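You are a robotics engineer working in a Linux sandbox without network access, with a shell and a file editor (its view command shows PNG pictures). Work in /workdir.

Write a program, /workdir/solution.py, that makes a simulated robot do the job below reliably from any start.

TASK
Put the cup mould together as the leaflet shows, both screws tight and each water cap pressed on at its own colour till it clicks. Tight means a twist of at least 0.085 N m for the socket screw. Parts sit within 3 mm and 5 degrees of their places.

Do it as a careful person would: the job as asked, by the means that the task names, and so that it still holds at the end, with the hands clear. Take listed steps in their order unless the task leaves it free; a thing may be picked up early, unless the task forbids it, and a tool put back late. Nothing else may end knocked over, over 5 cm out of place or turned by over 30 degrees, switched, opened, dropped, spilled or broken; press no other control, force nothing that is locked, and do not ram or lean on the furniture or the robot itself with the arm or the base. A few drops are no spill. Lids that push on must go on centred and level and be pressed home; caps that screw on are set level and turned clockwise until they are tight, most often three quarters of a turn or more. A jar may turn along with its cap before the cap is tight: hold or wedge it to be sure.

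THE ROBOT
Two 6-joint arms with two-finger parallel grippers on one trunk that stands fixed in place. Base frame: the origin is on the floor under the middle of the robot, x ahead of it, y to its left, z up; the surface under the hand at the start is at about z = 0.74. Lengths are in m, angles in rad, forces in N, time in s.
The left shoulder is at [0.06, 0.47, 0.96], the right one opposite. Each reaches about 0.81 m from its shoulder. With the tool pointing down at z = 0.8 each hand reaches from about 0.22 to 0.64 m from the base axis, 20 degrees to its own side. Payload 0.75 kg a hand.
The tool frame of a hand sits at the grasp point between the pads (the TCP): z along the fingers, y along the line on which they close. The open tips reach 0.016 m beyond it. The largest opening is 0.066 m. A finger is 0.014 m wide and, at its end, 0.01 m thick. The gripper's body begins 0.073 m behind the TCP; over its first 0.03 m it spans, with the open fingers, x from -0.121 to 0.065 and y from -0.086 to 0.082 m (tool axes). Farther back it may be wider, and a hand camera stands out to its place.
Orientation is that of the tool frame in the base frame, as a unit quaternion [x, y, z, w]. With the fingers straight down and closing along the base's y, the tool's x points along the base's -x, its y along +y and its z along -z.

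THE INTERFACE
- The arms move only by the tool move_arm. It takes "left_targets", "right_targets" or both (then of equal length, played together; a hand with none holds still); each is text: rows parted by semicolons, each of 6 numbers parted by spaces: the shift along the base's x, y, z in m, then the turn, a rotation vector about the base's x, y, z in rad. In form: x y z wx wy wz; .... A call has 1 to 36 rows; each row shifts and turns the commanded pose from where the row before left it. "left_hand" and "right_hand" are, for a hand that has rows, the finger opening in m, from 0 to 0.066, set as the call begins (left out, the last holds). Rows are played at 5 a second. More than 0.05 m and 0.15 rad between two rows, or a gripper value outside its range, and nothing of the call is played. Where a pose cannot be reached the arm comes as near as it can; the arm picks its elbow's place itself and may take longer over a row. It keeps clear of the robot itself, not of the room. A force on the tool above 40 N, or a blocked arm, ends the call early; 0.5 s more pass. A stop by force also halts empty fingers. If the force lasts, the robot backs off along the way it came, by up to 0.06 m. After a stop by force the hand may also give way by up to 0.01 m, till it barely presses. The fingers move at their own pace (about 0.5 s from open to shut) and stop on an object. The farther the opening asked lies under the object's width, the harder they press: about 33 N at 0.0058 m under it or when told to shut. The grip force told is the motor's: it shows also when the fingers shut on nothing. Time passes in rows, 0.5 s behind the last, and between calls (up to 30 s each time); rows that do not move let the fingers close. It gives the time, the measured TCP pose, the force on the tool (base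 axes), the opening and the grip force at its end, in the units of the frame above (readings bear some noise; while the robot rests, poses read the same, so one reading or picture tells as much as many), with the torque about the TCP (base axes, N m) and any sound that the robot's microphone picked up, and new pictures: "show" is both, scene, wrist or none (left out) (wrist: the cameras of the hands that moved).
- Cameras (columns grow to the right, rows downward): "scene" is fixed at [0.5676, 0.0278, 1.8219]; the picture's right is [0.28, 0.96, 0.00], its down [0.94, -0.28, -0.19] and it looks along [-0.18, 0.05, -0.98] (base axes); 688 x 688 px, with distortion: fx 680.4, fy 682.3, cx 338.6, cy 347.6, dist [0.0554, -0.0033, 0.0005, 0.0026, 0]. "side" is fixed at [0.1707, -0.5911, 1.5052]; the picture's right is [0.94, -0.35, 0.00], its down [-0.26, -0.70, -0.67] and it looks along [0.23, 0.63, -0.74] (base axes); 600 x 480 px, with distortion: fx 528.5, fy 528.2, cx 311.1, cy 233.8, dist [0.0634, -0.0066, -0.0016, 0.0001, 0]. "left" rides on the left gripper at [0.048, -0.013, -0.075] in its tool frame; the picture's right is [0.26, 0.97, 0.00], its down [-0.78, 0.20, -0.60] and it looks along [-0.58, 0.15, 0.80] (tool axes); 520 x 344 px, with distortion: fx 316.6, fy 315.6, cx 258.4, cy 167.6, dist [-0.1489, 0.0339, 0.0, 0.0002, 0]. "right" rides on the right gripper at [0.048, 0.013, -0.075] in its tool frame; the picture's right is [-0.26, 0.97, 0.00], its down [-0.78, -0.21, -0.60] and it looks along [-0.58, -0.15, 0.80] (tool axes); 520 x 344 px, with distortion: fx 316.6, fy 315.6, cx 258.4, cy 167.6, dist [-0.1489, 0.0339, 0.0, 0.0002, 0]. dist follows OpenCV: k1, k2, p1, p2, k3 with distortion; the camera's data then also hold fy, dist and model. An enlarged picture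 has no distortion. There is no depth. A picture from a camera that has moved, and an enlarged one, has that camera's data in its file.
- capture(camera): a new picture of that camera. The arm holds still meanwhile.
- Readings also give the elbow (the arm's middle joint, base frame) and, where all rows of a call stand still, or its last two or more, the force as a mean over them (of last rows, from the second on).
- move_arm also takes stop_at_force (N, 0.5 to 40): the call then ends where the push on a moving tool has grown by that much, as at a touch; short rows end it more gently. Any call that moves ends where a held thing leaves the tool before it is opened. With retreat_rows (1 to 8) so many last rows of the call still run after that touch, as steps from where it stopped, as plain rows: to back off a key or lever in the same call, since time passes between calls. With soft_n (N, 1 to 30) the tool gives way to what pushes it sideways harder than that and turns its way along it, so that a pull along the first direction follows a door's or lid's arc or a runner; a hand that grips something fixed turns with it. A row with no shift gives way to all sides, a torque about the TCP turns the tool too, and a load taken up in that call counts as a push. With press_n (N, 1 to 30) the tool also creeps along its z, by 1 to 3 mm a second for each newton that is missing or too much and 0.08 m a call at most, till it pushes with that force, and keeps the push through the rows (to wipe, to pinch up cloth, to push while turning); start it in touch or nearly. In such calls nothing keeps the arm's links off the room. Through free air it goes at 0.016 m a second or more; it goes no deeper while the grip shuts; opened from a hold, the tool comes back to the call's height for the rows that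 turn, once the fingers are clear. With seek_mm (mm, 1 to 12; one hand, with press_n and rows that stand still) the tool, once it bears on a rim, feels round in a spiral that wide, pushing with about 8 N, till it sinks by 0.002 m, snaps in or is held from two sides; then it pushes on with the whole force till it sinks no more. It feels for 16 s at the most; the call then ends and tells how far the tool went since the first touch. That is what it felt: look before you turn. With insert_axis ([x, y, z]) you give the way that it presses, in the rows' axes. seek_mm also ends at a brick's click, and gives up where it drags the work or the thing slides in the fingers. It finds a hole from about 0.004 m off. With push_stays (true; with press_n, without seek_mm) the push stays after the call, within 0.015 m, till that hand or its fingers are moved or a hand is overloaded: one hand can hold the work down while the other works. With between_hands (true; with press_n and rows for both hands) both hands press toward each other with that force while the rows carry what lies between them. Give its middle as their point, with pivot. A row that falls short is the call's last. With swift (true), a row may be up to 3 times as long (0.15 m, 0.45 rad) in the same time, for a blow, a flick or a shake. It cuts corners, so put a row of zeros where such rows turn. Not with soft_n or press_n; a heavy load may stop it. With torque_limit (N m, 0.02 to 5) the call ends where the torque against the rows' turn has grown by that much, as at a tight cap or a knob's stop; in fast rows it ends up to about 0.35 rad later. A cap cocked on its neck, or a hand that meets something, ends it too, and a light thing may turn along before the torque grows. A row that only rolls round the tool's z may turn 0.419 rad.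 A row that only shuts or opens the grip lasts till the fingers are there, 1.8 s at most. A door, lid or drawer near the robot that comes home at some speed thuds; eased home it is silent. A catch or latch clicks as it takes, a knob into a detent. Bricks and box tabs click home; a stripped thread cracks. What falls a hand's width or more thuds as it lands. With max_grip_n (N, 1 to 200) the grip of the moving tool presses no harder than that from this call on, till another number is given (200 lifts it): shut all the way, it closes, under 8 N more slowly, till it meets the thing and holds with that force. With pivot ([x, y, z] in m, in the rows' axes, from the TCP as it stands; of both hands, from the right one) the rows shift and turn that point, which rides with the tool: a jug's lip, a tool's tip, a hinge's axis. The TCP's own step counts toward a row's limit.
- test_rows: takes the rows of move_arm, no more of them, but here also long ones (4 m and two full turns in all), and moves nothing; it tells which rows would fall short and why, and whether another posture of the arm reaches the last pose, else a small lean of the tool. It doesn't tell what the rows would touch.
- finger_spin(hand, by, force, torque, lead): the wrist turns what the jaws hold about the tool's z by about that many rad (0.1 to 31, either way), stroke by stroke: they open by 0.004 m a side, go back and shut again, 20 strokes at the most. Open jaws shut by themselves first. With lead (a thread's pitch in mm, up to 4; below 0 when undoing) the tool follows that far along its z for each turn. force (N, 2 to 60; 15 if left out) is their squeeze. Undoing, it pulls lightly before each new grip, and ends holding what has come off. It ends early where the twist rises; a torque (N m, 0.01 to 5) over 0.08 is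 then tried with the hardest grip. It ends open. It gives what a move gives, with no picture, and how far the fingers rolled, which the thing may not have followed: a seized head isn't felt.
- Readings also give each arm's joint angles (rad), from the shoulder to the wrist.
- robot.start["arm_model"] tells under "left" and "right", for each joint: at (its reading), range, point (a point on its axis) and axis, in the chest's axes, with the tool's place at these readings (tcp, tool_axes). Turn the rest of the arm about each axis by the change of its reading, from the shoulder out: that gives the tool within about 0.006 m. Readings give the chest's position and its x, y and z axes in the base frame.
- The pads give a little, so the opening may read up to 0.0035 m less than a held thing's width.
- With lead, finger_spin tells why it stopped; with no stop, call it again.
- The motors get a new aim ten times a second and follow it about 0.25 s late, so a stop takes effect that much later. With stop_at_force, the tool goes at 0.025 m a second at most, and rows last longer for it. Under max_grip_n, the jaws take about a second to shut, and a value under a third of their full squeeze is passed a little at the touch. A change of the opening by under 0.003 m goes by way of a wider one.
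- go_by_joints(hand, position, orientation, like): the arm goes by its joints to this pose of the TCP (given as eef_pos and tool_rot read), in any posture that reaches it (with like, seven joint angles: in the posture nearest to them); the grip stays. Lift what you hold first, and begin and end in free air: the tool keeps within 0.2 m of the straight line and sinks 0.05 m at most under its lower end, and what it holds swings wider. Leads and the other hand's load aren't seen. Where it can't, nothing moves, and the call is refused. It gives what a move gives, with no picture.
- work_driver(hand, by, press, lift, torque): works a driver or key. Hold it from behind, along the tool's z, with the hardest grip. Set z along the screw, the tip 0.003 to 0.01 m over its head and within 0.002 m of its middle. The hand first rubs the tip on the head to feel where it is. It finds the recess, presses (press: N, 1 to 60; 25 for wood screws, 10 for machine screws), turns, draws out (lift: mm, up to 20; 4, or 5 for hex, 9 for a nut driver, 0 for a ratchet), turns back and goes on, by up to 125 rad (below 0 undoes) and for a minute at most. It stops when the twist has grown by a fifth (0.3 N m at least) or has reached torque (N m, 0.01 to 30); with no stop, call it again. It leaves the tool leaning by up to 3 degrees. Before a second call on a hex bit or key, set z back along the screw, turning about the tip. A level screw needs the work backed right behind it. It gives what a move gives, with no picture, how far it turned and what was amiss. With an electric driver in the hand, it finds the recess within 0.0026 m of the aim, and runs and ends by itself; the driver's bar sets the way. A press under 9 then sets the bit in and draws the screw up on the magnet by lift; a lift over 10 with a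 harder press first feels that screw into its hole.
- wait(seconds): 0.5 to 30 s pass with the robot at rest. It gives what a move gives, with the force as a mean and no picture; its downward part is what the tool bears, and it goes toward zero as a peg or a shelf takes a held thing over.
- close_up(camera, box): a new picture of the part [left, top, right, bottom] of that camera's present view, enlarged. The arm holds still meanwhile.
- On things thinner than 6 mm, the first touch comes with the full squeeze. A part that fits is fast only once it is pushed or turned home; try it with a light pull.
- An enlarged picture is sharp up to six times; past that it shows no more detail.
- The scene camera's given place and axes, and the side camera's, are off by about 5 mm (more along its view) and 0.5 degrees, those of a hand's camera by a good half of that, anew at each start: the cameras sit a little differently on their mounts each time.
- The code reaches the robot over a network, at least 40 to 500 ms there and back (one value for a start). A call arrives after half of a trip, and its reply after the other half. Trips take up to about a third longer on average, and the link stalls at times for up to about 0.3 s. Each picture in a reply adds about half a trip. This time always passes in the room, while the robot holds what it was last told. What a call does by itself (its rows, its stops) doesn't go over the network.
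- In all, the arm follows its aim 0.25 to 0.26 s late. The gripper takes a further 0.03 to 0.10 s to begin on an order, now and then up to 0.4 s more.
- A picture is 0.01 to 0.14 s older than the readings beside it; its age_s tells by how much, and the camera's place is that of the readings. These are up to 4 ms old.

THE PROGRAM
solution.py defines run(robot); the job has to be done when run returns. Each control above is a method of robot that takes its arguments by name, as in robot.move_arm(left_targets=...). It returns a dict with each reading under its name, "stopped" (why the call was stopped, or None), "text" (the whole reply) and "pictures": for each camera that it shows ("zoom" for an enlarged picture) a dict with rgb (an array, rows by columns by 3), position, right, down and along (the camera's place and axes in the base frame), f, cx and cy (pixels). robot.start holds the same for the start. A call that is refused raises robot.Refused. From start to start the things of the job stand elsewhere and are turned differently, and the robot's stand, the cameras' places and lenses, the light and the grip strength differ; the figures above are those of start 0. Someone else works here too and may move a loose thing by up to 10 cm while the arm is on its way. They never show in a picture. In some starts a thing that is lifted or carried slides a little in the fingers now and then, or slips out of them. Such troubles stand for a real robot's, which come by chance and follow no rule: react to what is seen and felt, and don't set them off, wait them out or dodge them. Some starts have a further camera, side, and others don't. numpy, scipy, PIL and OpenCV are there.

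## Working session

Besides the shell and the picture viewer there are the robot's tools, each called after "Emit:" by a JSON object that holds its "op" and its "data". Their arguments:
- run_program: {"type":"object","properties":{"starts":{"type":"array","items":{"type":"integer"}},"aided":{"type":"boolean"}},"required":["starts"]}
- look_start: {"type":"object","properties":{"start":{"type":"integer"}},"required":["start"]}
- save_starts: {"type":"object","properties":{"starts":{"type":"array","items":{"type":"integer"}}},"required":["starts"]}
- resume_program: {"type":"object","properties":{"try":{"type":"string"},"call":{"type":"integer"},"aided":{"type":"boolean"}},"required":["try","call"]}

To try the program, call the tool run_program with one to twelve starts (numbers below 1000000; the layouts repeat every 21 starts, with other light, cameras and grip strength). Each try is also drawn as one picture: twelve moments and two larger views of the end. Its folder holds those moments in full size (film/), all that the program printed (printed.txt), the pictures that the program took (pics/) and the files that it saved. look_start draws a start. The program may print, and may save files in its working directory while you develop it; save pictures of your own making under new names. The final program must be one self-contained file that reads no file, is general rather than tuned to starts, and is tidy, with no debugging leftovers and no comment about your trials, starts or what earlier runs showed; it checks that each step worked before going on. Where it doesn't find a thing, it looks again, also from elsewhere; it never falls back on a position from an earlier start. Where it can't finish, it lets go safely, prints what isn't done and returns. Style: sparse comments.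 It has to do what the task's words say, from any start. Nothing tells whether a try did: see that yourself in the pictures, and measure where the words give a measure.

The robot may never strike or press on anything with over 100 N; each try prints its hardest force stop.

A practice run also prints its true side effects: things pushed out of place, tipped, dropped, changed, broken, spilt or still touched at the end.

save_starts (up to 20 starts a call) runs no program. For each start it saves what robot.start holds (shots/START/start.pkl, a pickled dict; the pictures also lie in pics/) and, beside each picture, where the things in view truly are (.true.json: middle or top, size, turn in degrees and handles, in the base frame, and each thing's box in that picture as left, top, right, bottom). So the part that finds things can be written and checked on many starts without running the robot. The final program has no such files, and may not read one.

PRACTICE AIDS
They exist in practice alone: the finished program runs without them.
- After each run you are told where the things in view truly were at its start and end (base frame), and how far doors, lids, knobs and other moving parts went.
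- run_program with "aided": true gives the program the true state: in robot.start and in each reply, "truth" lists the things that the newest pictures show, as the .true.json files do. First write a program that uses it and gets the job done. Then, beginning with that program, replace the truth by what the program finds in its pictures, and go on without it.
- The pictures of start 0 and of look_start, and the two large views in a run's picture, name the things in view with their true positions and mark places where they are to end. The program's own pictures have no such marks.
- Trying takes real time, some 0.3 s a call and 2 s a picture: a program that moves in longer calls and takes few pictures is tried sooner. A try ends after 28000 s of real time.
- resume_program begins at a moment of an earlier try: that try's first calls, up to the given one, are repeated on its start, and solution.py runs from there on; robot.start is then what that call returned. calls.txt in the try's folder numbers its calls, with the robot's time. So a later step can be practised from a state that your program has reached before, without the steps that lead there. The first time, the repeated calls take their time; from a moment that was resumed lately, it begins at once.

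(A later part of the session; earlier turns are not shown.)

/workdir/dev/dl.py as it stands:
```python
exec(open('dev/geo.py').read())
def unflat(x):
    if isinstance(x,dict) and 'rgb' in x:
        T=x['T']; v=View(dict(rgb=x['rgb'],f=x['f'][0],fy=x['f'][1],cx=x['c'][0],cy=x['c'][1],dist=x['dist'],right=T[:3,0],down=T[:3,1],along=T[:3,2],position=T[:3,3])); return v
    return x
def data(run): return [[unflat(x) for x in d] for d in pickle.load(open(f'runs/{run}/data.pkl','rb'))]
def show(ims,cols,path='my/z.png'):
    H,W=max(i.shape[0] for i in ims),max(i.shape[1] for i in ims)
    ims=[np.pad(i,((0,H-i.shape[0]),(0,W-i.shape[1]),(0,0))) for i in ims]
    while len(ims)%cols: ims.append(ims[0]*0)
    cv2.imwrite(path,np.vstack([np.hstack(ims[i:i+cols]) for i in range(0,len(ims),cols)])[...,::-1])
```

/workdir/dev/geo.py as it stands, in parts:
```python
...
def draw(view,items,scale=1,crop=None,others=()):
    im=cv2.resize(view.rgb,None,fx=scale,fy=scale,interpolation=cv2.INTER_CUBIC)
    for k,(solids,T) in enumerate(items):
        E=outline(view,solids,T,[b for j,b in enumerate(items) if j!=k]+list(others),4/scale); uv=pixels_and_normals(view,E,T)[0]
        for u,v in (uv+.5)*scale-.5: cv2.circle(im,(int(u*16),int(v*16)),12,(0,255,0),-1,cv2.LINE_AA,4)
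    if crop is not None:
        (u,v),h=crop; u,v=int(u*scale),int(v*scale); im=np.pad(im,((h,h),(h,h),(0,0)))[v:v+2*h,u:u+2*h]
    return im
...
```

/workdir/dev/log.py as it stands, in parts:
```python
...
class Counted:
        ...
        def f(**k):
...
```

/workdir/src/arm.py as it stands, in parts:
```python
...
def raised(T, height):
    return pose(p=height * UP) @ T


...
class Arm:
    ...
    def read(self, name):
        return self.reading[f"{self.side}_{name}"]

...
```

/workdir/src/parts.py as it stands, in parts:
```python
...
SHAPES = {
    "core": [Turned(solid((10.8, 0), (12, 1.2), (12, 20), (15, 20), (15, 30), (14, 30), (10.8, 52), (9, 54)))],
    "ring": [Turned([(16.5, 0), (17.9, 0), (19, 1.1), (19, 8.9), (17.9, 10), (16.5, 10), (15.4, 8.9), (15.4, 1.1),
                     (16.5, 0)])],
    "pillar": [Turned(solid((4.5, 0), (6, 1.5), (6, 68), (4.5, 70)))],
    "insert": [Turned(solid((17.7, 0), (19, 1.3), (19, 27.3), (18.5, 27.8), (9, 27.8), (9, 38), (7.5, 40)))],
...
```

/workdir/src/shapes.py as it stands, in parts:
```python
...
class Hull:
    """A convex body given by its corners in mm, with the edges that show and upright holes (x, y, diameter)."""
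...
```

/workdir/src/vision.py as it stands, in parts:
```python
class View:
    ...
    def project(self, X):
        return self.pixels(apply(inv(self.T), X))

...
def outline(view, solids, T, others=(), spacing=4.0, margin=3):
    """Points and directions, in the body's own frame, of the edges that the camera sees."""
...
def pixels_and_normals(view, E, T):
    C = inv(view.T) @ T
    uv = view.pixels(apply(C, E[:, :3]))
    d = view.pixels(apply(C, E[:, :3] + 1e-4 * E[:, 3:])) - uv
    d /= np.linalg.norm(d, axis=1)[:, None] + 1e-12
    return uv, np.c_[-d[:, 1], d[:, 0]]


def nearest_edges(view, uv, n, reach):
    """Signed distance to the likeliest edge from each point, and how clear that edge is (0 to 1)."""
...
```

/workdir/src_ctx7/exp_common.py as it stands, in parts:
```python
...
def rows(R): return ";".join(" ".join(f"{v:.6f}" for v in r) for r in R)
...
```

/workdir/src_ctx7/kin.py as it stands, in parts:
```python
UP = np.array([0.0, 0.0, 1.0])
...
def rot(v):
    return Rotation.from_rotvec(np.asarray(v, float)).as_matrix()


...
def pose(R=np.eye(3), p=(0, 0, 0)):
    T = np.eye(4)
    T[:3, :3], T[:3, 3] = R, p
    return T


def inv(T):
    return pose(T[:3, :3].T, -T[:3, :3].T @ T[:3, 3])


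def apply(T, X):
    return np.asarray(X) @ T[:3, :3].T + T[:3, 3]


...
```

```bash
cd /workdir && cat src/order.py dev/x_key1.py dev/log.py dev/main.py dev/build.py dev/head.py
```

```text
# In the leaflet's order: the part, its places (mm, the mould's axes), the height of its foot there,
# and the height at which it meets a rim on the way down.
Step = namedtuple("Step", "kind places foot rim")
STEPS = [Step("core", [(30, 0), (-30, 0)], 12, 32),
         Step("ring", [(30, 0), (-30, 0)], 32, 54),
         Step("pillar", [(72, 0), (-72, 0)], 12, 32),
         Step("stripper", [(0, 0)], 32, 82),
         Step("cavity", [(0, 0)], 42, 82),
         Step("insert", [(30, 0), (-30, 0)], 42, 70),
         Step("runner", [(0, 0)], 70, 82),
         Step("screw", [(57, 17), (-57, -17)], 70, 84),
         Step("bush", [(0, 0)], 70.5, 84),
         Step("collar", [(0, 0)], 84, 96),
         Step("red cap", [(112, -36)], 12, 28),
         Step("blue cap", [(-112, -36)], 12, 28)]
STAGE = {step.kind: k for k, step in enumerate(STEPS)}
SCREW_HOME, SCREW = 0.066, 0.024
DETOUR = 30
Move = namedtuple("Move", "thing plan goal final")


class Planner:
    """Chooses the next move: a part into the mould, or to a handier spot on the table."""

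    def __init__(self, world, arms):
        self.world, self.arms, self.times, self.laid = world, arms, {}, []
        feet = np.vstack([apply(t.T, s.skin) for t in world.things if t.kind != "leaflet" for s in t.solids])
        self.table = ConvexHull(feet[:, :2]).equations

    def waiting(self, kind=None):
        return [t for t in self.world.things if t.loose and not t.placed and kind in (None, t.kind)]

    def goals(self, kind):
        """The places for this kind that are still empty."""
        step, side = STEPS[STAGE[kind]], (self.world.red_side if "cap" in kind else 1, 1)
        goals = [self.world.one("base").T @ pose(p=np.r_[np.multiply(place, side), step.foot] * MM) for place in step.places]
        filled = [t.T[:2, 3] for t in self.world.things if t.placed and t.kind == kind]
        return [G for G in goals if all(np.linalg.norm(p - G[:2, 3]) > 0.01 for p in filled)]

    def foreseen(self, stage, *but):
        """The bodies as they will stand when that step begins."""
        stay = [t.body for t in self.world.things if t not in but and (t.placed or STAGE.get(t.kind, stage) >= stage)]
        return stay + [(SHAPES[step.kind], G) for step in STEPS[:stage] for G in self.goals(step.kind)]

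    def stances(self, bodies, kind, T, taking):
        room = Room(bodies)
        return [Stances(room, arm, kind, T, taking) for arm in self.arms]

    def take_cost(self, thing, bodies):
        return min(s.least() for s in self.stances(bodies, thing.kind, thing.T, True))

    def time_for(self, thing, stage):
        """The step at which the part is best picked up: the growing mould may bar the way to it later."""
        if thing not in self.times:
            own = STAGE[thing.kind]
            costs = {own: self.take_cost(thing, self.foreseen(own, thing))}
            if costs[own] > DETOUR:
                for k in range(own - 1, stage - 1, -1):
                    costs[k] = DETOUR + self.take_cost(thing, self.foreseen(k, thing))
            self.times[thing] = min(costs, key=costs.get)
            log("   time for", thing.kind, {k: round(c) if c < 1e9 else c for k, c in costs.items()}) if len(costs) > 1 else 0  #D
        return self.times[thing]

    def direct(self, thing, goal, bodies):
        """The best plan to carry the part to its goal, and the cost of doing so directly or by a detour."""
        takes, puts = self.stances(bodies, thing.kind, thing.T, True), self.stances(bodies, thing.kind, goal, False)
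        plan = NO_PLAN
        for pair in zip(takes, puts):
            plan = carry(*pair, plan)
        if plan.cost < DETOUR:
            return plan, plan.cost
        return plan, min(plan.cost, DETOUR + min(s.least() for s in takes) + 1.5 * min(s.least() for s in puts))

    def spots(self, kind, bodies, arms, distance=0.54):
        """Free places on the table, those first that are roomy and handy for these arms."""
        if kind == "key":
            return [upright(yaw, p) for p in self.world.rack_holes() for yaw in np.arange(6) * np.pi / 6]
        points = np.array([(x, y, TABLE) for x in np.arange(*AREA[:, 0], 0.02) for y in np.arange(*AREA[:, 1], 0.02)])
        yaws = np.radians(np.arange(0, 180, 30)) if kind in PLATES else [0]
        poses = np.array([upright(yaw, p) for p in points for yaw in yaws])
        skin = SHAPES[kind][0].skin
        P = apply_each(poses, skin[::1 + len(skin) // 60])
        on_table = (P[..., :2] @ self.table[:, :2].T + self.table[:, 2]).max((1, 2)) < 0
        poses, clear = poses[on_table], gap(P[on_table], bodies, 0.08).min(1)
        costs = ((0.08 - clear) / 0.025) ** 2
        for arm in arms:
            d = (poses[:, :3, 3] - SHOULDER[arm.side]) * (1, 1, 0)
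            costs += ((np.linalg.norm(d, axis=1) - distance) / 0.09) ** 2
            if kind in PLATES:
                costs += 2 * (1 - ((d * poses[:, :3, 0]).sum(1) ** 2 / (d * d).sum(1)))
        out = []
        for T in poses[np.argsort(costs)][clear[np.argsort(costs)] > 0.012]:
            if all(np.linalg.norm((T - U)[:3, 3]) > 0.035 or abs(wrap(yaw_of(T) - yaw_of(U))) > 0.6 for U in out):
                out.append(T)
                if len(out) == 12:
                    break
        return out

    def detour(self, thing, goal):
        """The best move to a spot from which the part can be taken to its goal when its time comes."""
        kind, best, least = thing.kind, None, np.inf
        now, then = self.world.bodies(thing), self.foreseen(STAGE[kind], thing)
        room, later = Room(now), Room(then)
        for takes, puts in product(self.stances(now, kind, thing.T, True), self.stances(then, kind, goal, False)):
            bound = takes.least() + 1.5 * puts.least()
            for spot in self.spots(kind, now, (takes.arm, puts.arm)) if bound < least else ():
                if bound + 4 < least:
                    plan = carry(takes, Stances(room, takes.arm, kind, spot, False))
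                    if plan.cost < least:
                        cost = plan.cost + carry(Stances(later, puts.arm, kind, spot, True), puts).cost
                        if cost < least:
                            best, least = Move(thing, plan, spot, False), cost
        return best

    def turn_round(self, thing):
        """A move that lays a fallen part down so that it can be stood up."""
        kind, bodies, best, least = thing.kind, self.world.bodies(thing), None, np.inf
        room, holds = Room(bodies), side_holds(kind)
        lying = max(SHAPES[kind][0].rests(), key=lambda T: T[2, 2])
        for arm in self.arms:
            takes = Stances(room, arm, kind, thing.T, True, holds)
            bound = takes.least()
            for spot, yaw in product(self.spots(kind, bodies, [arm], 0.42), np.arange(8) * np.pi / 4):
                if bound + 12 < least:
                    T = spot @ pose(rz(yaw)) @ lying
                    then = Stances(room, arm, kind, T, True).least()
                    if bound + then < least:
                        plan = carry(takes, Stances(room, arm, kind, T, False, holds))
                        if plan.cost + then < least:
                            best, least = Move(thing, plan, T, False), plan.cost + then
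        return best

    def aside(self, thing):
        moves = (self.detour(thing, goal) for goal in self.goals(thing.kind))
        return next((move for move in moves if move), None)

    def next_move(self, stage):
        kind = STEPS[stage].kind
        for thing in self.waiting():
            if thing.kind != kind and self.time_for(thing, stage) <= stage:
                self.times[thing] = STAGE[thing.kind]
                move = self.aside(thing)
                if move:
                    return move
        things, goals, options = self.waiting(kind), self.goals(kind), []
        for (i, thing), (j, goal) in product(enumerate(things), enumerate(goals)):
            plan, cost = self.direct(thing, goal, self.world.bodies(thing))
            then = 0
            if cost < np.inf and len(things) == len(goals) == 2:
                then = self.direct(things[1 - i], goals[1 - j], [*self.world.bodies(*things), (thing.solids, goal)])[1]
            options.append((cost + min(then, 500), cost, Move(thing, plan, goal, True)))
        for _, cost, move in sorted(options, key=first):
            if move.thing.fallen and cost > 2 * DETOUR and move.thing not in self.laid:
                self.laid.append(move.thing)
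                move = self.turn_round(move.thing) or move
                if not move.final:
                    return move
            detour = self.detour(move.thing, move.goal) if cost < move.plan.cost else None
            if detour or move.plan.cost < np.inf:
                return detour or move
        for thing, other in product(things, self.waiting()):
            if 0 < np.linalg.norm(other.middle - thing.middle) < 0.15:
                move = self.take_cost(thing, self.world.bodies(thing, other)) < np.inf and self.aside(other)
                if move:
                    return move
        raise Trouble(f"no way to reach the {kind}" if things else f"the {kind} is not in sight")

    def refuge(self, arm):
        """A stance and a spot for setting down what the hand holds."""
        kind, bodies = arm.load.kind, self.world.bodies(arm.load)
        room, found = Room(bodies), []
        rest = np.eye(4) if abs(arm.hold.lean) < 1 else max(SHAPES[kind][0].rests(), key=lambda T: T[2, 2])
        for k, spot in enumerate(self.spots(kind, bodies, [arm])):
            stance = Stances(room, arm, kind, spot @ rest, False, [arm.hold]).best(0)
            found.append((stance.cost + 0.3 * k, stance, spot @ rest))
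        if not found or min(found, key=first)[0] == np.inf:
            raise Trouble(f"no room to set the {kind} down")
        return min(found, key=first)[1:]

    def strokes(self, screw):
        """The arm, hold and falling headings that give the longest stroke with a good bite on the screw's head."""
        room, foot = Room(self.world.bodies(screw)), [*screw.T[:2, 3], TABLE + SCREW_HOME]
        found = [(*stroke(room, arm, hold, foot, 7.5, 45, 180), arm, hold) for arm, hold in product(self.arms, HOLDS["head"])]
        cost, yaws, arm, hold = min(found, key=first)
        if cost == np.inf:
            raise Trouble("no way to turn the screw")
        return arm, hold, yaws

    def key_stroke(self, arm, hold, screw):
        room = Room(self.world.bodies(self.world.one("key")))
        return stroke(room, arm, hold, [*screw.T[:2, 3], TABLE + SCREW_HOME + SCREW], 2.5, 70, 110)

    def key_plans(self, screws):
        """The plan to take the key from its holder and, if the other hand must work it, the plan to take it over."""
        key, best = self.world.one("key"), (np.inf,)
        room = Room(self.world.bodies(key))
        for arm, other in (self.arms, self.arms[::-1]):
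            takes = Stances(room, arm, "key", key.T, True)
            ends = Stances(room, other, "key", key.T, True, END_HOLDS)
            for h, hold in enumerate(takes.holds):
                cost = sum(self.key_stroke(arm, hold, screw)[0] for screw in screws)
                if cost < best[0]:
                    take = takes.best(h)
                    best = min(best, (cost + take.cost, Plan(0, arm, hold, take, take), None), key=first)
                for e, end in enumerate(END_HOLDS):
                    fetch = ends.best(e)
                    if hold.lean + end.lean > 1.75 and cost + fetch.cost + DETOUR < best[0]:
                        best = (cost + fetch.cost + DETOUR, Plan(0, other, end, fetch, fetch), (arm, hold))
        if best[0] == np.inf:
            raise Trouble("no way to work the key")
        return best[1:]

    def meeting(self, giver, taker, hold):
        """The key's pose, in the giver's terms, in which the two hands meet at most ease."""
        heading, height = -np.sign(SHOULDER[giver.side][1]) * np.pi / 2, TRAVEL + 0.036 - giver.hold.tool[2, 3]
        places = grid((X, 0.1, 0.025), (Y, 0.1, 0.025)) + (0.38, 0, height)
        poses = np.array([upright(heading + turn, p) for p in places for turn in (-0.3, -0.15, 0, 0.15, 0.3)])
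        tools = ((giver, poses @ giver.hold.tool), (taker, poses @ HALF_TURN @ hold.tool))
        return poses[sum(strain(arm, T) + strain(arm, backed(T, LOOK_BACK)) for arm, T in tools).argmin()]


def experiment(job):
    w = job.world
    job.prepare()
    P, key, holder = job.planner, w.one("key"), w.one("holder")
    def shot(arm, point, tag, widths=(0.03,), T=None):
        view = arm.view()
        arm.locate(view, w.bodies(w.one("leaflet"), key), doubt=0.001)
        DATA.append((tag, CALLS[3], T, view, *[arm.enlarge(view, point, x) for x in widths]))
        log("shot", tag, (view.T[:3, 3] - point).round(2))
        return view
    for screw in P.waiting("screw"):
        head = apply(screw.T, SCREW * UP)
        arm = min(job.arms, key=lambda a: np.linalg.norm(SHOULDER[a.side] - head))
        job.park(job.other(arm))
        vs = list(job.vantages(arm, head, [job.other(arm).tool()]))
        for d in (0.1, 0.25, 0.4):
            if vs:
                job.travel(arm, [min(vs, key=lambda v: abs(np.hypot(*v[1][:2]) - d))[0]], OPEN)
                shot(arm, head, "screw", T=screw.T.copy())
                log("   heading", screw.T[:2, 3], np.degrees(socket_heading([DATA[-1][-1]], screw.T, w.bodies(screw))[0]).round(1))
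    right, left = job.arms[1], job.arms[0]
    job.park(left)
    top = apply(holder.T, HOLDER * MM * UP)
    vs = list(job.vantages(right, top + (-0.012, -0.006, 0), [left.tool()]))
    for T, ray in [vs[0], vs[len(vs) // 2], vs[-1]]:
        job.travel(right, [T], OPEN)
        shot(right, top, "inholder", (0.07,), (key.T.copy(), holder.T.copy()))
    job.seated = [Thing("screw", G) for G in P.goals("screw")]
    job.key_plan, job.worker = P.key_plans(job.seated)
    log("key", job.key_plan.arm.side, np.degrees(job.key_plan.hold.lean), job.key_plan.take, job.worker and np.degrees(job.worker[1].lean))
    job.key_yaw = yaw_of(key.T @ job.key_plan.take.turn)
    job.take(key, job.key_plan)
    arm = job.key_plan.arm
    helper = job.other(arm)
    T = upright(job.key_yaw - 0.3, w.one("base").T[:3, 3] + (0, -0.03, 0.1))
    job.travel(arm, [T @ inv(arm.grip)])
    job.sight(arm)
    key.T = arm.held()
    vs = list(job.vantages(helper, key.T[:3, 3], [arm.tool()]))
    posts = job.posts(arm, key.T[:3, 3], [])
    for post in posts + [min(vs, key=lambda v: v[1] @ v[1])[0]]:
        job.travel(helper, [post], OPEN)
        view = shot(helper, key.T[:3, 3], "tip", (0.04,), key.T.copy())
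        DATA[-1] += (helper.enlarge(view, apply(key.T, 0.09 * UP), 0.11),)
    if job.worker:
        job.hand_over(arm, job.worker[1])
        job.travel(helper, [upright(yaw_of(helper.held()), w.one("base").T[:3, 3] + (0, 0.03, 0.11)) @ inv(helper.grip)])
        job.sight(helper)
        key.T = helper.held()
        for post in job.posts(helper, key.T[:3, 3], []):
            job.travel(arm, [post], OPEN)
            shot(arm, key.T[:3, 3], "tip2", (0.04,), key.T.copy())
    else:
        job.park(arm)
    dump()
    job.return_key()


def run(robot):
    LOGFILE.append(open("log.txt", "w"))
    robot = Counted(robot)
    try:
        job = Job(robot)
        WORLD.append(job.world)
        experiment(job)
    except Exception:
        traceback.print_exc(file=LOGFILE[0])
        NOTES.append(traceback.format_exc()[-300:])
    log("NOTE end")
    dump()
    LOGFILE[0].close()
    print("\n".join(NOTES[-14:]))


import pickle, time, traceback
np.set_printoptions(precision=4, suppress=True, linewidth=200)
LOG, SNAPS, NOTES, WORLD, DATA = [], [], [], [], []
def dump():
    def flat(x):
        return dict(rgb=x.rgb, T=x.T, f=x.f, c=x.c, dist=x.dist) if isinstance(x, View) else x
    pickle.dump((LOG, SNAPS), open('log.pkl', 'wb'))
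    pickle.dump([[flat(x) for x in d] for d in DATA], open('data.pkl', 'wb'))
CALLS = [0, 0.0, time.time(), 0]
LOGFILE = []
def log(*a):
    head = f"[{CALLS[0]} p{CALLS[3]} {CALLS[1]:.0f}s {time.time() - CALLS[2]:.0f}r]"
    print(head, *a, flush=True, file=LOGFILE[0] if LOGFILE else None)
    if str(a[0]).startswith(("TROUBLE", "NOTE")):
        NOTES.append(head + " " + " ".join(map(str, a))[:110])
def snapshot(arm):
    w = WORLD[0]
    SNAPS.append(dict(p=CALLS[3], side=arm.side, q=arm.q, errors=arm.errors.copy(), cov=arm.cov.copy(), mount=arm.mount, width=arm.width,
                      load=w.things.index(arm.load) if arm.load in w.things else None, grip=arm.grip, tool=arm.tool(),
                      things=[(t.kind, t.T.copy(), t.placed) for t in w.things], corrections=dict(w.corrections)))
class Counted:
    def __init__(s, robot):
        s.robot, s.start, s.Refused = robot, robot.start, robot.Refused
        s.seen = {}
    def __getattr__(s, name):
        def f(**k):
            CALLS[0] += 1
            r = getattr(s.robot, name)(**k)
            CALLS[1] = r.get("t", CALLS[1])
            CALLS[3] += bool(r.get("pictures"))
            if name not in ("capture", "close_up"):
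                odd = [l for l in r["text"].split("\n") if not l.startswith(("t:", "left_", "right_", "chest", "stops so far")) and "joints allow" not in l]
                if odd: log("      TEXT", " | ".join(odd)[:300])
            for x in r.get("truth") or []:
                if "screw" in x["name"] and x["foot_top_z"][0] > 0.8:
                    key = tuple(np.round(x["centre"][:2], 2)); val = (x["foot_top_z"], x.get("yaw"))
                    if s.seen.get(key) != val and x["foot_top_z"][0] < 0.815: s.seen[key] = val; log("      TRUTH", x)
            return r
        return f


def run(robot):
    LOGFILE.append(open("log.txt", "w"))
    robot = Counted(robot)
    try:
        job = Job(robot)
        WORLD.append(job.world)
        job.work()
    except Exception:
        traceback.print_exc(file=LOGFILE[0])
        NOTES.append(traceback.format_exc()[-300:])
    log("NOTE end")
    dump()
    LOGFILE[0].close()
    print("\n".join(NOTES[-14:]))
import sys
main=sys.argv[1] if len(sys.argv)>1 else 'dev/main.py'
files=['dev/head.py']+[f'src/{n}.py' for n in('kin','shapes','parts','vision','find','world')]+['dev/log.py']+[f'src/{n}.py' for n in('arm','plan','order','scout','fitter','job')]+[main]
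s=''.join(open(f).read() for f in files)
open('solution.py','w').write(s); compile(s,'solution.py','exec')
import re
from collections import Counter, namedtuple
from functools import lru_cache
from itertools import combinations, product

import cv2
import numpy as np
from scipy.linalg import null_space
from scipy.ndimage import map_coordinates
from scipy.spatial import ConvexHull, cKDTree
from scipy.spatial.transform import Rotation
```

```bash
cd /workdir && export OMP_NUM_THREADS=1 OPENBLAS_NUM_THREADS=1 && cat > dev/m1.py <<'E'
exec(open('dev/dl.py').read())
for run in ('019_start0','019_start5','019_start10'):
    D=data(run)
    print(run,[(d[0],d[1]) for d in D])
D=data('019_start0')+data('019_start10')
ims=[]
for d in D:
    if d[0]=='tip':
        ims.append(draw(d[3],[(SHAPES['key'],d[2])],1)); ims.append(draw(d[5],[(SHAPES['key'],d[2])],1))
show(ims,4)
E
python3 dev/m1.py; ls runs/019_start0; dev/L 019_start0 | tail -70
```

```text
019_start0 [('screw', 19), ('screw', 21), ('screw', 23), ('screw', 25), ('screw', 27), ('screw', 29), ('inholder', 31), ('inholder', 33), ('inholder', 35), ('tip', 41), ('tip', 44), ('tip', 47), ('watch', 52), ('watch', 54), ('watch', 56), ('watch', 58)]
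019_start5 [('screw', 19), ('screw', 21), ('screw', 23), ('screw', 25), ('screw', 27), ('screw', 29), ('inholder', 31), ('inholder', 33), ('inholder', 35)]
019_start10 [('screw', 22), ('screw', 24), ('screw', 26), ('screw', 28), ('screw', 30), ('screw', 32), ('inholder', 34), ('inholder', 36), ('inholder', 38), ('tip', 44), ('tip', 47), ('tip', 50), ('watch', 55), ('watch', 57), ('watch', 59), ('watch', 61), ('watch', 63), ('watch', 65)]
calls.txt
data.pkl
film
film.png
log.pkl
log.txt
pics
printed.txt
solution.py
[51 p28 192s 171r] heading [0.5862 0.0554] 21.5
[53 p29 196s 173r] locate 1034 0.83 [ 1.3 0.9 0.6 1.3 -0.3 0.1] 3.9
[54 p30 196s 174r] shot screw [-0.39 -0.15 0.22]
[54 p30 196s 174r] heading [0.5862 0.0554] 27.1
[59 p31 218s 184r] locate 329 0.8 [ 0.7 -1. -0. -4.4 -0.7 -0.7] 4.5
[60 p32 218s 185r] shot inholder [-0.14 0.17 0.21]
[62 p33 224s 188r] locate 484 0.76 [-0.5 0.1 0.3 -2.1 -0.7 -0.1] 4.2
[63 p34 224s 189r] shot inholder [-0.29 -0.07 0.2 ]
[65 p35 232s 193r] locate 1200 0.65 [-1.6 1.3 1.1 -3.5 1. 1.4] 5.0
[66 p36 232s 193r] shot inholder [-0.04 -0.42 0.17]
[66 p36 232s 197r] key right 42.0 Stance(cost=np.float64(0.9237576608575542), turn=array([[-1., -0., 0., 0.],
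 [ 0., -1., 0., 0.],
 [ 0., 0., 1., 0.],
 [ 0., 0., 0., 1.]]), opening=0.03, back=0.055, way=(np.float64(0.04899999969406399), 0.0)) None
[68 p37 240s 200r] locate 704 0.72 [ 1.5 0.8 -1.3 0.5 5. 2.8] 4.2
[68 p37 240s 200r] seen key 0.63 [-1. 1.8 0. ]
[70 p38 243s 202r] locate 539 0.66 [-0.8 -0. 0.2 -1.7 -1.1 -2. ] 3.9
[70 p38 243s 203r] seen key 0.55 [ 1. -2.5 -0. ]
[75 p38 251s 206r] at grasp 4 [-0.6 0.8 0.1 11.2 -1. -2. ]
[76 p38 252s 206r] gripped 0.0151 32.9 [-0.6 0.6 -0. 10.3 -0.5 -2.4]
[77 p38 256s 208r] lifted 0.0151 [2.7, 0.0, -4.1]
[78 p39 256s 209r] wide 0.43 0.75 [ 0. 1.8 -4.6 20.8 -1. 6.6]
[78 p39 256s 209r] in hand 0.75 [ 3.78 -0.16 -4.61] [-0.05 -1.19 0.39]
[80 p40 261s 212r] in hand 0.81 [ 4.15 -0.11 -4.51] [-0.06 -0.96 0.57]
[80 p40 261s 213r] locate 47 0.92 [-0.3 0.4 -0.5 0.3 0.9 0.1] 3.2
[80 p40 261s 216r] posts 75 [array([-0. , 0.22, 0.13]), array([-0.25, -0.1 , 0.11])]
[82 p41 271s 222r] locate 952 0.85 [-1.1 -0.6 0.5 -1.5 0.4 3.3] 4.0
[83 p42 271s 222r] shot tip [-0. 0.22 0.14]
[84 p43 271s 223r] barred [-0.52 0.48 0.93 -1.23 0.45] [-1.37 0.58 0.92 1.72 0.7 ] 1.0 0.87 -0.014 0.012
[84 p43 271s 223r] barred [-0.52 0.48 0.93 -1.23 0.45] [-1.37 0.58 0.92 1.72 0.7 ] 1.0 0.79 -0.014 0.012
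[84 p43 271s 223r] barred [-0.52 0.48 0.93 -1.23 0.45] [-1.37 0.58 0.92 1.72 0.7 ] 1.0 0.64 -0.002 0.012
[87 p44 284s 230r] locate 1038 0.86 [ 0.9 0.6 0.6 2.6 -0.4 -6.1] 4.1
[88 p45 284s 231r] shot tip [-0.25 -0.1 0.12]
[89 p46 284s 231r] barred [-1.38 0.58 0.93 1.72 0.7 ] [-0.48 0.55 0.92 -1.57 0.45] 1.0 1.0 -0.014 0.012
[89 p46 284s 232r] barred [-1.38 0.58 0.93 1.72 0.7 ] [-0.48 0.55 0.92 -1.57 0.45] 1.0 0.77 -0.015 0.012
[89 p46 284s 232r] barred [-1.38 0.58 0.93 1.72 0.7 ] [-0.48 0.55 0.92 -1.57 0.45] 1.0 0.62 -0.004 0.012
[92 p47 298s 239r] locate 856 0.81 [-1.3 -0.7 0.2 -1.6 1.2 2.1] 4.0
[93 p48 298s 240r] shot tip [0.06 0.21 0.13]
[98 p50 321s 252r] in hand 0.89 [ 4.44 -0.04 -4.48] [-0.06 -0.82 0.52]
[98 p50 321s 252r] locate 191 0.9 [-1. 0.7 -0.3 0.7 0.1 -0.5] 3.2
[99 p50 324s 255r] posts 83 [array([-0.07, 0.33, 0.17]), array([-0.42, 0.08, 0.17])]
[101 p51 332s 260r] locate 299 0.88 [-0.9 -0.5 0.7 -0.5 -2.3 2.9] 3.5
[102 p52 332s 261r] target 0.77 [ 0.49 0.21 -0.21]
[102 p52 332s 261r] load 0.88 [-0.37 0.54 -0.56 -9.83 -1.95 -0.23]
[102 p52 332s 261r] load 0.94 [ 0.8 -1.48 2.93 -6.16 1.17 -3.78]
[104 p53 341s 266r] locate 703 0.82 [ 1.1 -0.3 -0.2 1.8 -0.2 -3.5] 3.5
[105 p54 341s 267r] target 0.61 [0.26 0.82 0.26]
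[105 p54 341s 267r] load 0.57 [ 0.15 -0.81 -0.48 -10.61 -2.35 -3.59]
[105 p54 341s 267r] load 0.68 [-0.14 0.7 -0.65 0.99 2.21 0.15]
[105 p54 341s 267r] hovering [-3.01 -0.43 8.33 0.1 1.39 -0.83]
[108 p54 346s 270r] ready [-0.02 -0.87 3.57 0.45 -0.1 -0.34] [-0.18 -0.21]
[109 p54 348s 270r] dipped [-0.76 0.67 -4.4 0.98 0.09 -0.45] [-8.7, -2.0, 0.5]
[111 p55 350s 272r] locate 722 0.85 [ 0.9 -0.2 0.7 -1.3 -0.9 0.2] 2.9
[112 p56 350s 273r] target 0.65 [ 0.02 0.49 -0.18]
[112 p56 350s 273r] load 0.99 [-0.47 -0.04 -1.16 1.93 -7.56 -0.52]
[112 p56 350s 273r] load 0.66 [ 0.24 0.48 0.38 -1.28 5.24 -0.04]
[114 p57 358s 278r] locate 402 0.87 [-1. -0.9 0.9 -1.3 -1.8 1.4] 3.4
[115 p58 358s 278r] target 0.79 [ 0.6 0.25 -0.25]
[115 p58 358s 279r] load 0.93 [-0.17 0.04 -0.6 -0.85 -4.54 -3.84]
[115 p58 358s 279r] load 0.89 [ 0.17 0.08 -0.11 -0.92 6.52 0.35]
[115 p58 358s 279r] pecked [-0.2 0.88 -5.89 0.96 0.15 -0.68]
[115 p58 358s 279r] NOTE pecks key holder 1
[116 p58 361s 280r] down [ 0.88 -0.97 23.88 -0.1 -0.14 0.1 ] [1.4, 0.4, 1.8]
[117 p58 363s 281r] down [ 0.96 -0.9 14.73 -0.12 -0.15 0.31] [1.1, 0.3, 1.5]
[118 p58 365s 282r] down [ 0.87 -1.07 4.68 -0.07 -0.14 0.09] [0.3, 0.4, 2.0]
[119 p58 366s 283r] down [ 0.46 -0.44 1.13 0.08 -0.04 0.1 ] [-0.3, -1.2, 1.4]
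[120 p58 368s 283r] down [ 0.41 0.39 -2.71 -0.05 -0.09 0.13] [5.9, 0.8, -3.2]
[125 p59 380s 291r] locate 668 0.7 [ 0.4 -0.4 1.2 -2.9 -1.4 -0.7] 4.3
[125 p59 380s 291r] seen key 0.68 [-0.2 -4.1 -0. ]
[126 p59 384s 292r] NOTE end
```

View /workdir/my/z.png

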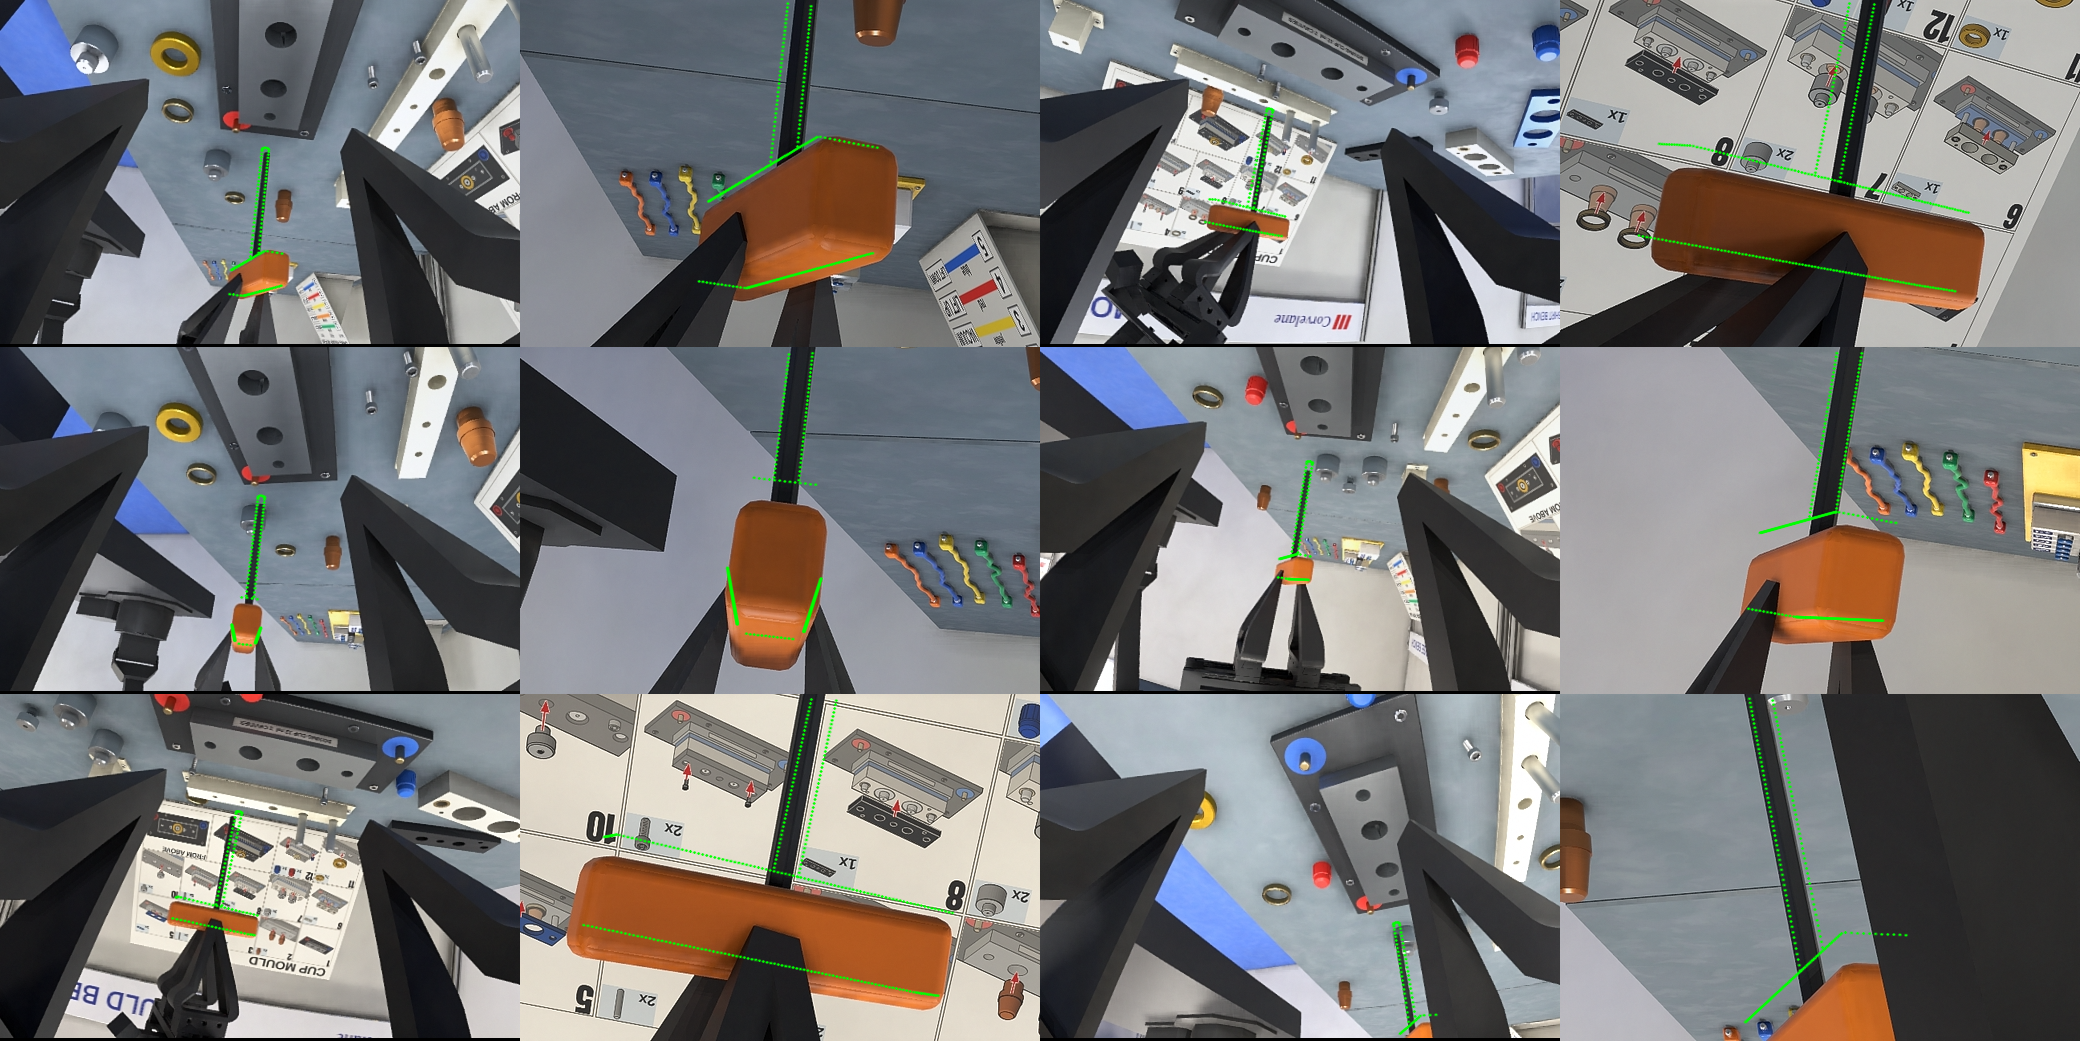

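```bash
cd /workdir && export OMP_NUM_THREADS=1 OPENBLAS_NUM_THREADS=1 && cat > dev/m2.py <<'E'
exec(open('dev/dl.py').read())
from scipy.optimize import least_squares
def smooth(corners):
    corners=np.array(corners,float)
    edges={tuple(sorted(e)) for s in ConvexHull(corners).simplices for e in combinations(s,2)}
    return Hull(corners,[corners[list(e)] for e in edges],rounded=True)
def pebble(L,W,z0,z1,r):
    ways=[np.array(d)/np.linalg.norm(d) for d in product((1,0),repeat=3) if any(d)]
    half=np.array([L,W,z1-z0])/2-r
    return smooth([(half+r*d)*s+(0,0,(z0+z1)/2) for d in ways for s in product((1,-1),repeat=3)])
def keymodel(L,W,H,r,K,AF):
    a=np.arange(6)*np.pi/3+np.pi/6
    return [pebble(L,W,K-H,K,r), smooth([(AF/np.sqrt(3)*np.cos(t),AF/np.sqrt(3)*np.sin(t),z) for t in a for z in (0,K-H)])]
groups=[]
for run in ('019_start0','019_start10'):
    D=data(run)
    tips=[d for d in D if d[0]=='tip']
    groups.append(dict(T=raised(tips[0][2],0.0035),views=[[d[3],d[4],d[5]] for d in tips],sig=[.004]*3+[.03]*3,others=[]))
for run in ('019_start0','019_start10','019_start5'):
    D=data(run)
    ins=[d for d in D if d[0]=='inholder']
    k,h=ins[0][2]; k=k.copy(); k[:2,3]=h[:2,3]
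    groups.append(dict(T=k,views=[[d[3]] for d in ins],sig=[.002,.002,.003,.02,.02,.1],others=[(SHAPES['holder'],h)]))
p=np.array([80,16,20,3,110,5.0]); p0=p.copy()
for g in groups:
    g['x']=np.zeros(6); g['c']=[np.zeros(6) for _ in g['views']]
def mv(x,T): return pose(rot(x[3:])@T[:3,:3],T[:3,3]+x[:3])
def support(S,view,T):
    pass
for reach in (30,20,14,10,8,6,5,4,3,3,2,2):
    S=keymodel(*p); rows=[];res=[];ws=[]
    nv=sum(len(g['views']) for g in groups); N=6+6*len(groups)+3*nv; vi=0
    for gi,g in enumerate(groups):
        for k,vs in enumerate(g['views']):
            T=mv(g['x'],g['T']); T[:3,3]+=g['c'][k][:3]
            for view in vs:
                z=view.f[0]/316
                E=outline(view,S,T,g['others'],3)
                if len(E)<5: continue
                uv,n=pixels_and_normals(view,E,T); d,w=nearest_edges(view,uv,n,max(2,int(reach*min(z/2,1.5))))
                P=E[:,:3]*1e3; handle=(P[:,2]>p[4]-p[2]-1e-3)&~((np.hypot(P[:,0],P[:,1])<3.2)&(P[:,2]<p[4]-p[2]+0.01))
                half=np.array([p[0],p[1],p[2]])/2-p[3]; Q=P-(0,0,p[4]-p[2]/2); inner=np.clip(Q,-half,half); dirn=(Q-inner)/p[3]
                dP=np.zeros((6,len(P),3))
                dP[0,:,0]=inner[:,0]/half[0]/2; dP[1,:,1]=inner[:,1]/half[1]/2; dP[2,:,2]=inner[:,2]/half[2]/2-.5
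                dP[3]=dirn-inner/half; dP[4,:,2]=1
                dP[:,~handle]=0; dP[5,~handle,:2]=P[~handle,:2]/p[5]
                X=apply(T,E[:,:3]); slope=np.stack([((view.project(X+e*1e-6)-uv)*n).sum(1)/1e-6 for e in np.eye(3)],1)
                J=np.zeros((len(E),N)); J[:,:6]=np.einsum('knj,ij,ni->nk',dP*1e-3,T[:3,:3],slope)
                J[:,6+6*gi:12+6*gi]=np.c_[slope,np.cross(X-T[:3,3],slope)]
                o=6+6*len(groups)+3*vi; J[:,o:o+3]=slope
                rows.append(J);res.append(d);ws.append(w*0.3)
            vi+=1
    J=np.vstack(rows);d=np.concatenate(res);w=np.concatenate(ws)
    sig=np.r_[np.ones(6)*3,np.concatenate([g['sig'] for g in groups]),np.full(3*nv,0.0008)]
    off=np.r_[p-p0,np.concatenate([g['x'] for g in groups]),np.concatenate([c[:3] for g in groups for c in g['c']])]
    u=np.zeros(N)
    for it in range(6):
        ww=w/(1+((d-J@u)/(reach/3))**2); H=(J*ww[:,None]).T@J+np.diag(1/sig**2); u=np.linalg.solve(H,J.T@(ww*d)-off/sig**2)
    p=p+u[:6]; vi=0
    for gi,g in enumerate(groups):
        g['x']+=u[6+6*gi:12+6*gi]
        for c in g['c']:
            o=6+6*len(groups)+3*vi; c[:3]+=u[o:o+3]; vi+=1
    print(reach,p.round(2),np.sqrt(np.diag(np.linalg.inv(H)))[:6].round(2),np.sqrt((ww*(d-J@u)**2).sum()/ww.sum()).round(2))
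ims=[]; S=keymodel(*p)
for g in groups:
    print((g['x']*1e3).round(1), mv(g['x'],g['T'])[2,3], [(c[:3]*1e3).round(1) for c in g['c']])
    for k,vs in enumerate(g['views']):
        T=mv(g['x'],g['T']); T[:3,3]+=g['c'][k][:3]
        for v in vs[1:]: ims.append(draw(v,[(S,T)],1))
        if len(vs)==1 and k<2: ims.append(draw(vs[0],[(S,T)],3,(vs[0].project(apply(T,0.07*UP)),170),g['others']))
show(ims[:16],4)
E
python3 dev/m2.py
```

```text
30 [ 81.51  16.22  20.54   4.06 108.76   4.51] [0.17 0.08 0.05 0.1  0.18 0.02] 2.77
20 [ 80.41  16.29  20.21   3.96 108.57   4.72] [0.17 0.08 0.05 0.09 0.18 0.02] 1.11
14 [ 80.14  16.16  20.03   3.75 108.34   4.74] [0.17 0.08 0.05 0.09 0.18 0.02] 0.79
10 [ 80.44  16.05  20.01   3.78 107.94   4.74] [0.17 0.08 0.05 0.09 0.18 0.02] 0.63
8 [ 80.35  16.02  20.02   3.77 107.89   4.74] [0.17 0.08 0.05 0.09 0.17 0.02] 0.56
6 [ 80.28  16.01  20.03   3.76 107.88   4.76] [0.17 0.08 0.05 0.09 0.17 0.02] 0.51
5 [ 80.25  16.01  20.02   3.75 107.85   4.8 ] [0.17 0.08 0.05 0.09 0.18 0.02] 0.45
4 [ 80.25  16.01  20.02   3.75 107.84   4.81] [0.17 0.08 0.05 0.09 0.18 0.02] 0.42
3 [ 80.26  16.    20.03   3.75 107.84   4.82] [0.17 0.08 0.05 0.09 0.18 0.02] 0.39
3 [ 80.26  16.    20.03   3.75 107.83   4.82] [0.17 0.08 0.05 0.09 0.18 0.02] 0.39
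2 [ 80.26  16.01  20.04   3.76 107.83   4.83] [0.18 0.09 0.05 0.1  0.18 0.02] 0.34
2 [ 80.27  16.01  20.04   3.76 107.84   4.83] [0.18 0.09 0.05 0.1  0.18 0.02] 0.34
[  1.3   1.5   3.4 -23.9  -6.2 -11.9] 0.8439590124567032 [array([ 0.5, -0.2, -1.9]), array([-0.6,  0.5, -0. ]), array([ 0.1, -0.3,  2. ])]
[ -1.4  -4.5   4.5 -35.6   8.9  -4.5] 0.8453884391464144 [array([ 0.8, -0.6, -0.7]), array([-0.7,  0.3, -0.9]), array([-0.2,  0.1,  1.8])]
[  0.9   0.2  -2.4   0.8  -1.1 -11.4] 0.7436372100392655 [array([-0.5, -0.1, -0.5]), array([0.2, 0.2, 0.3]), array([ 0.5, -0. ,  0. ])]
[ 0.1 -0.1 -1.6 -0.4 -1.3 91.7] 0.7443658638282854 [array([-0.3,  0. , -0.2]), array([ 0.2, -0.1, -0.2]), array([0.1, 0.1, 0.3])]
[-0.6  0.2 -1.5 -6.3  1.1 -8.2] 0.7445495306771192 [array([ 0.1, -0.2,  0.2]), array([-0.1,  0.3, -0.1]), array([-0.1, -0. , -0.2])]
```

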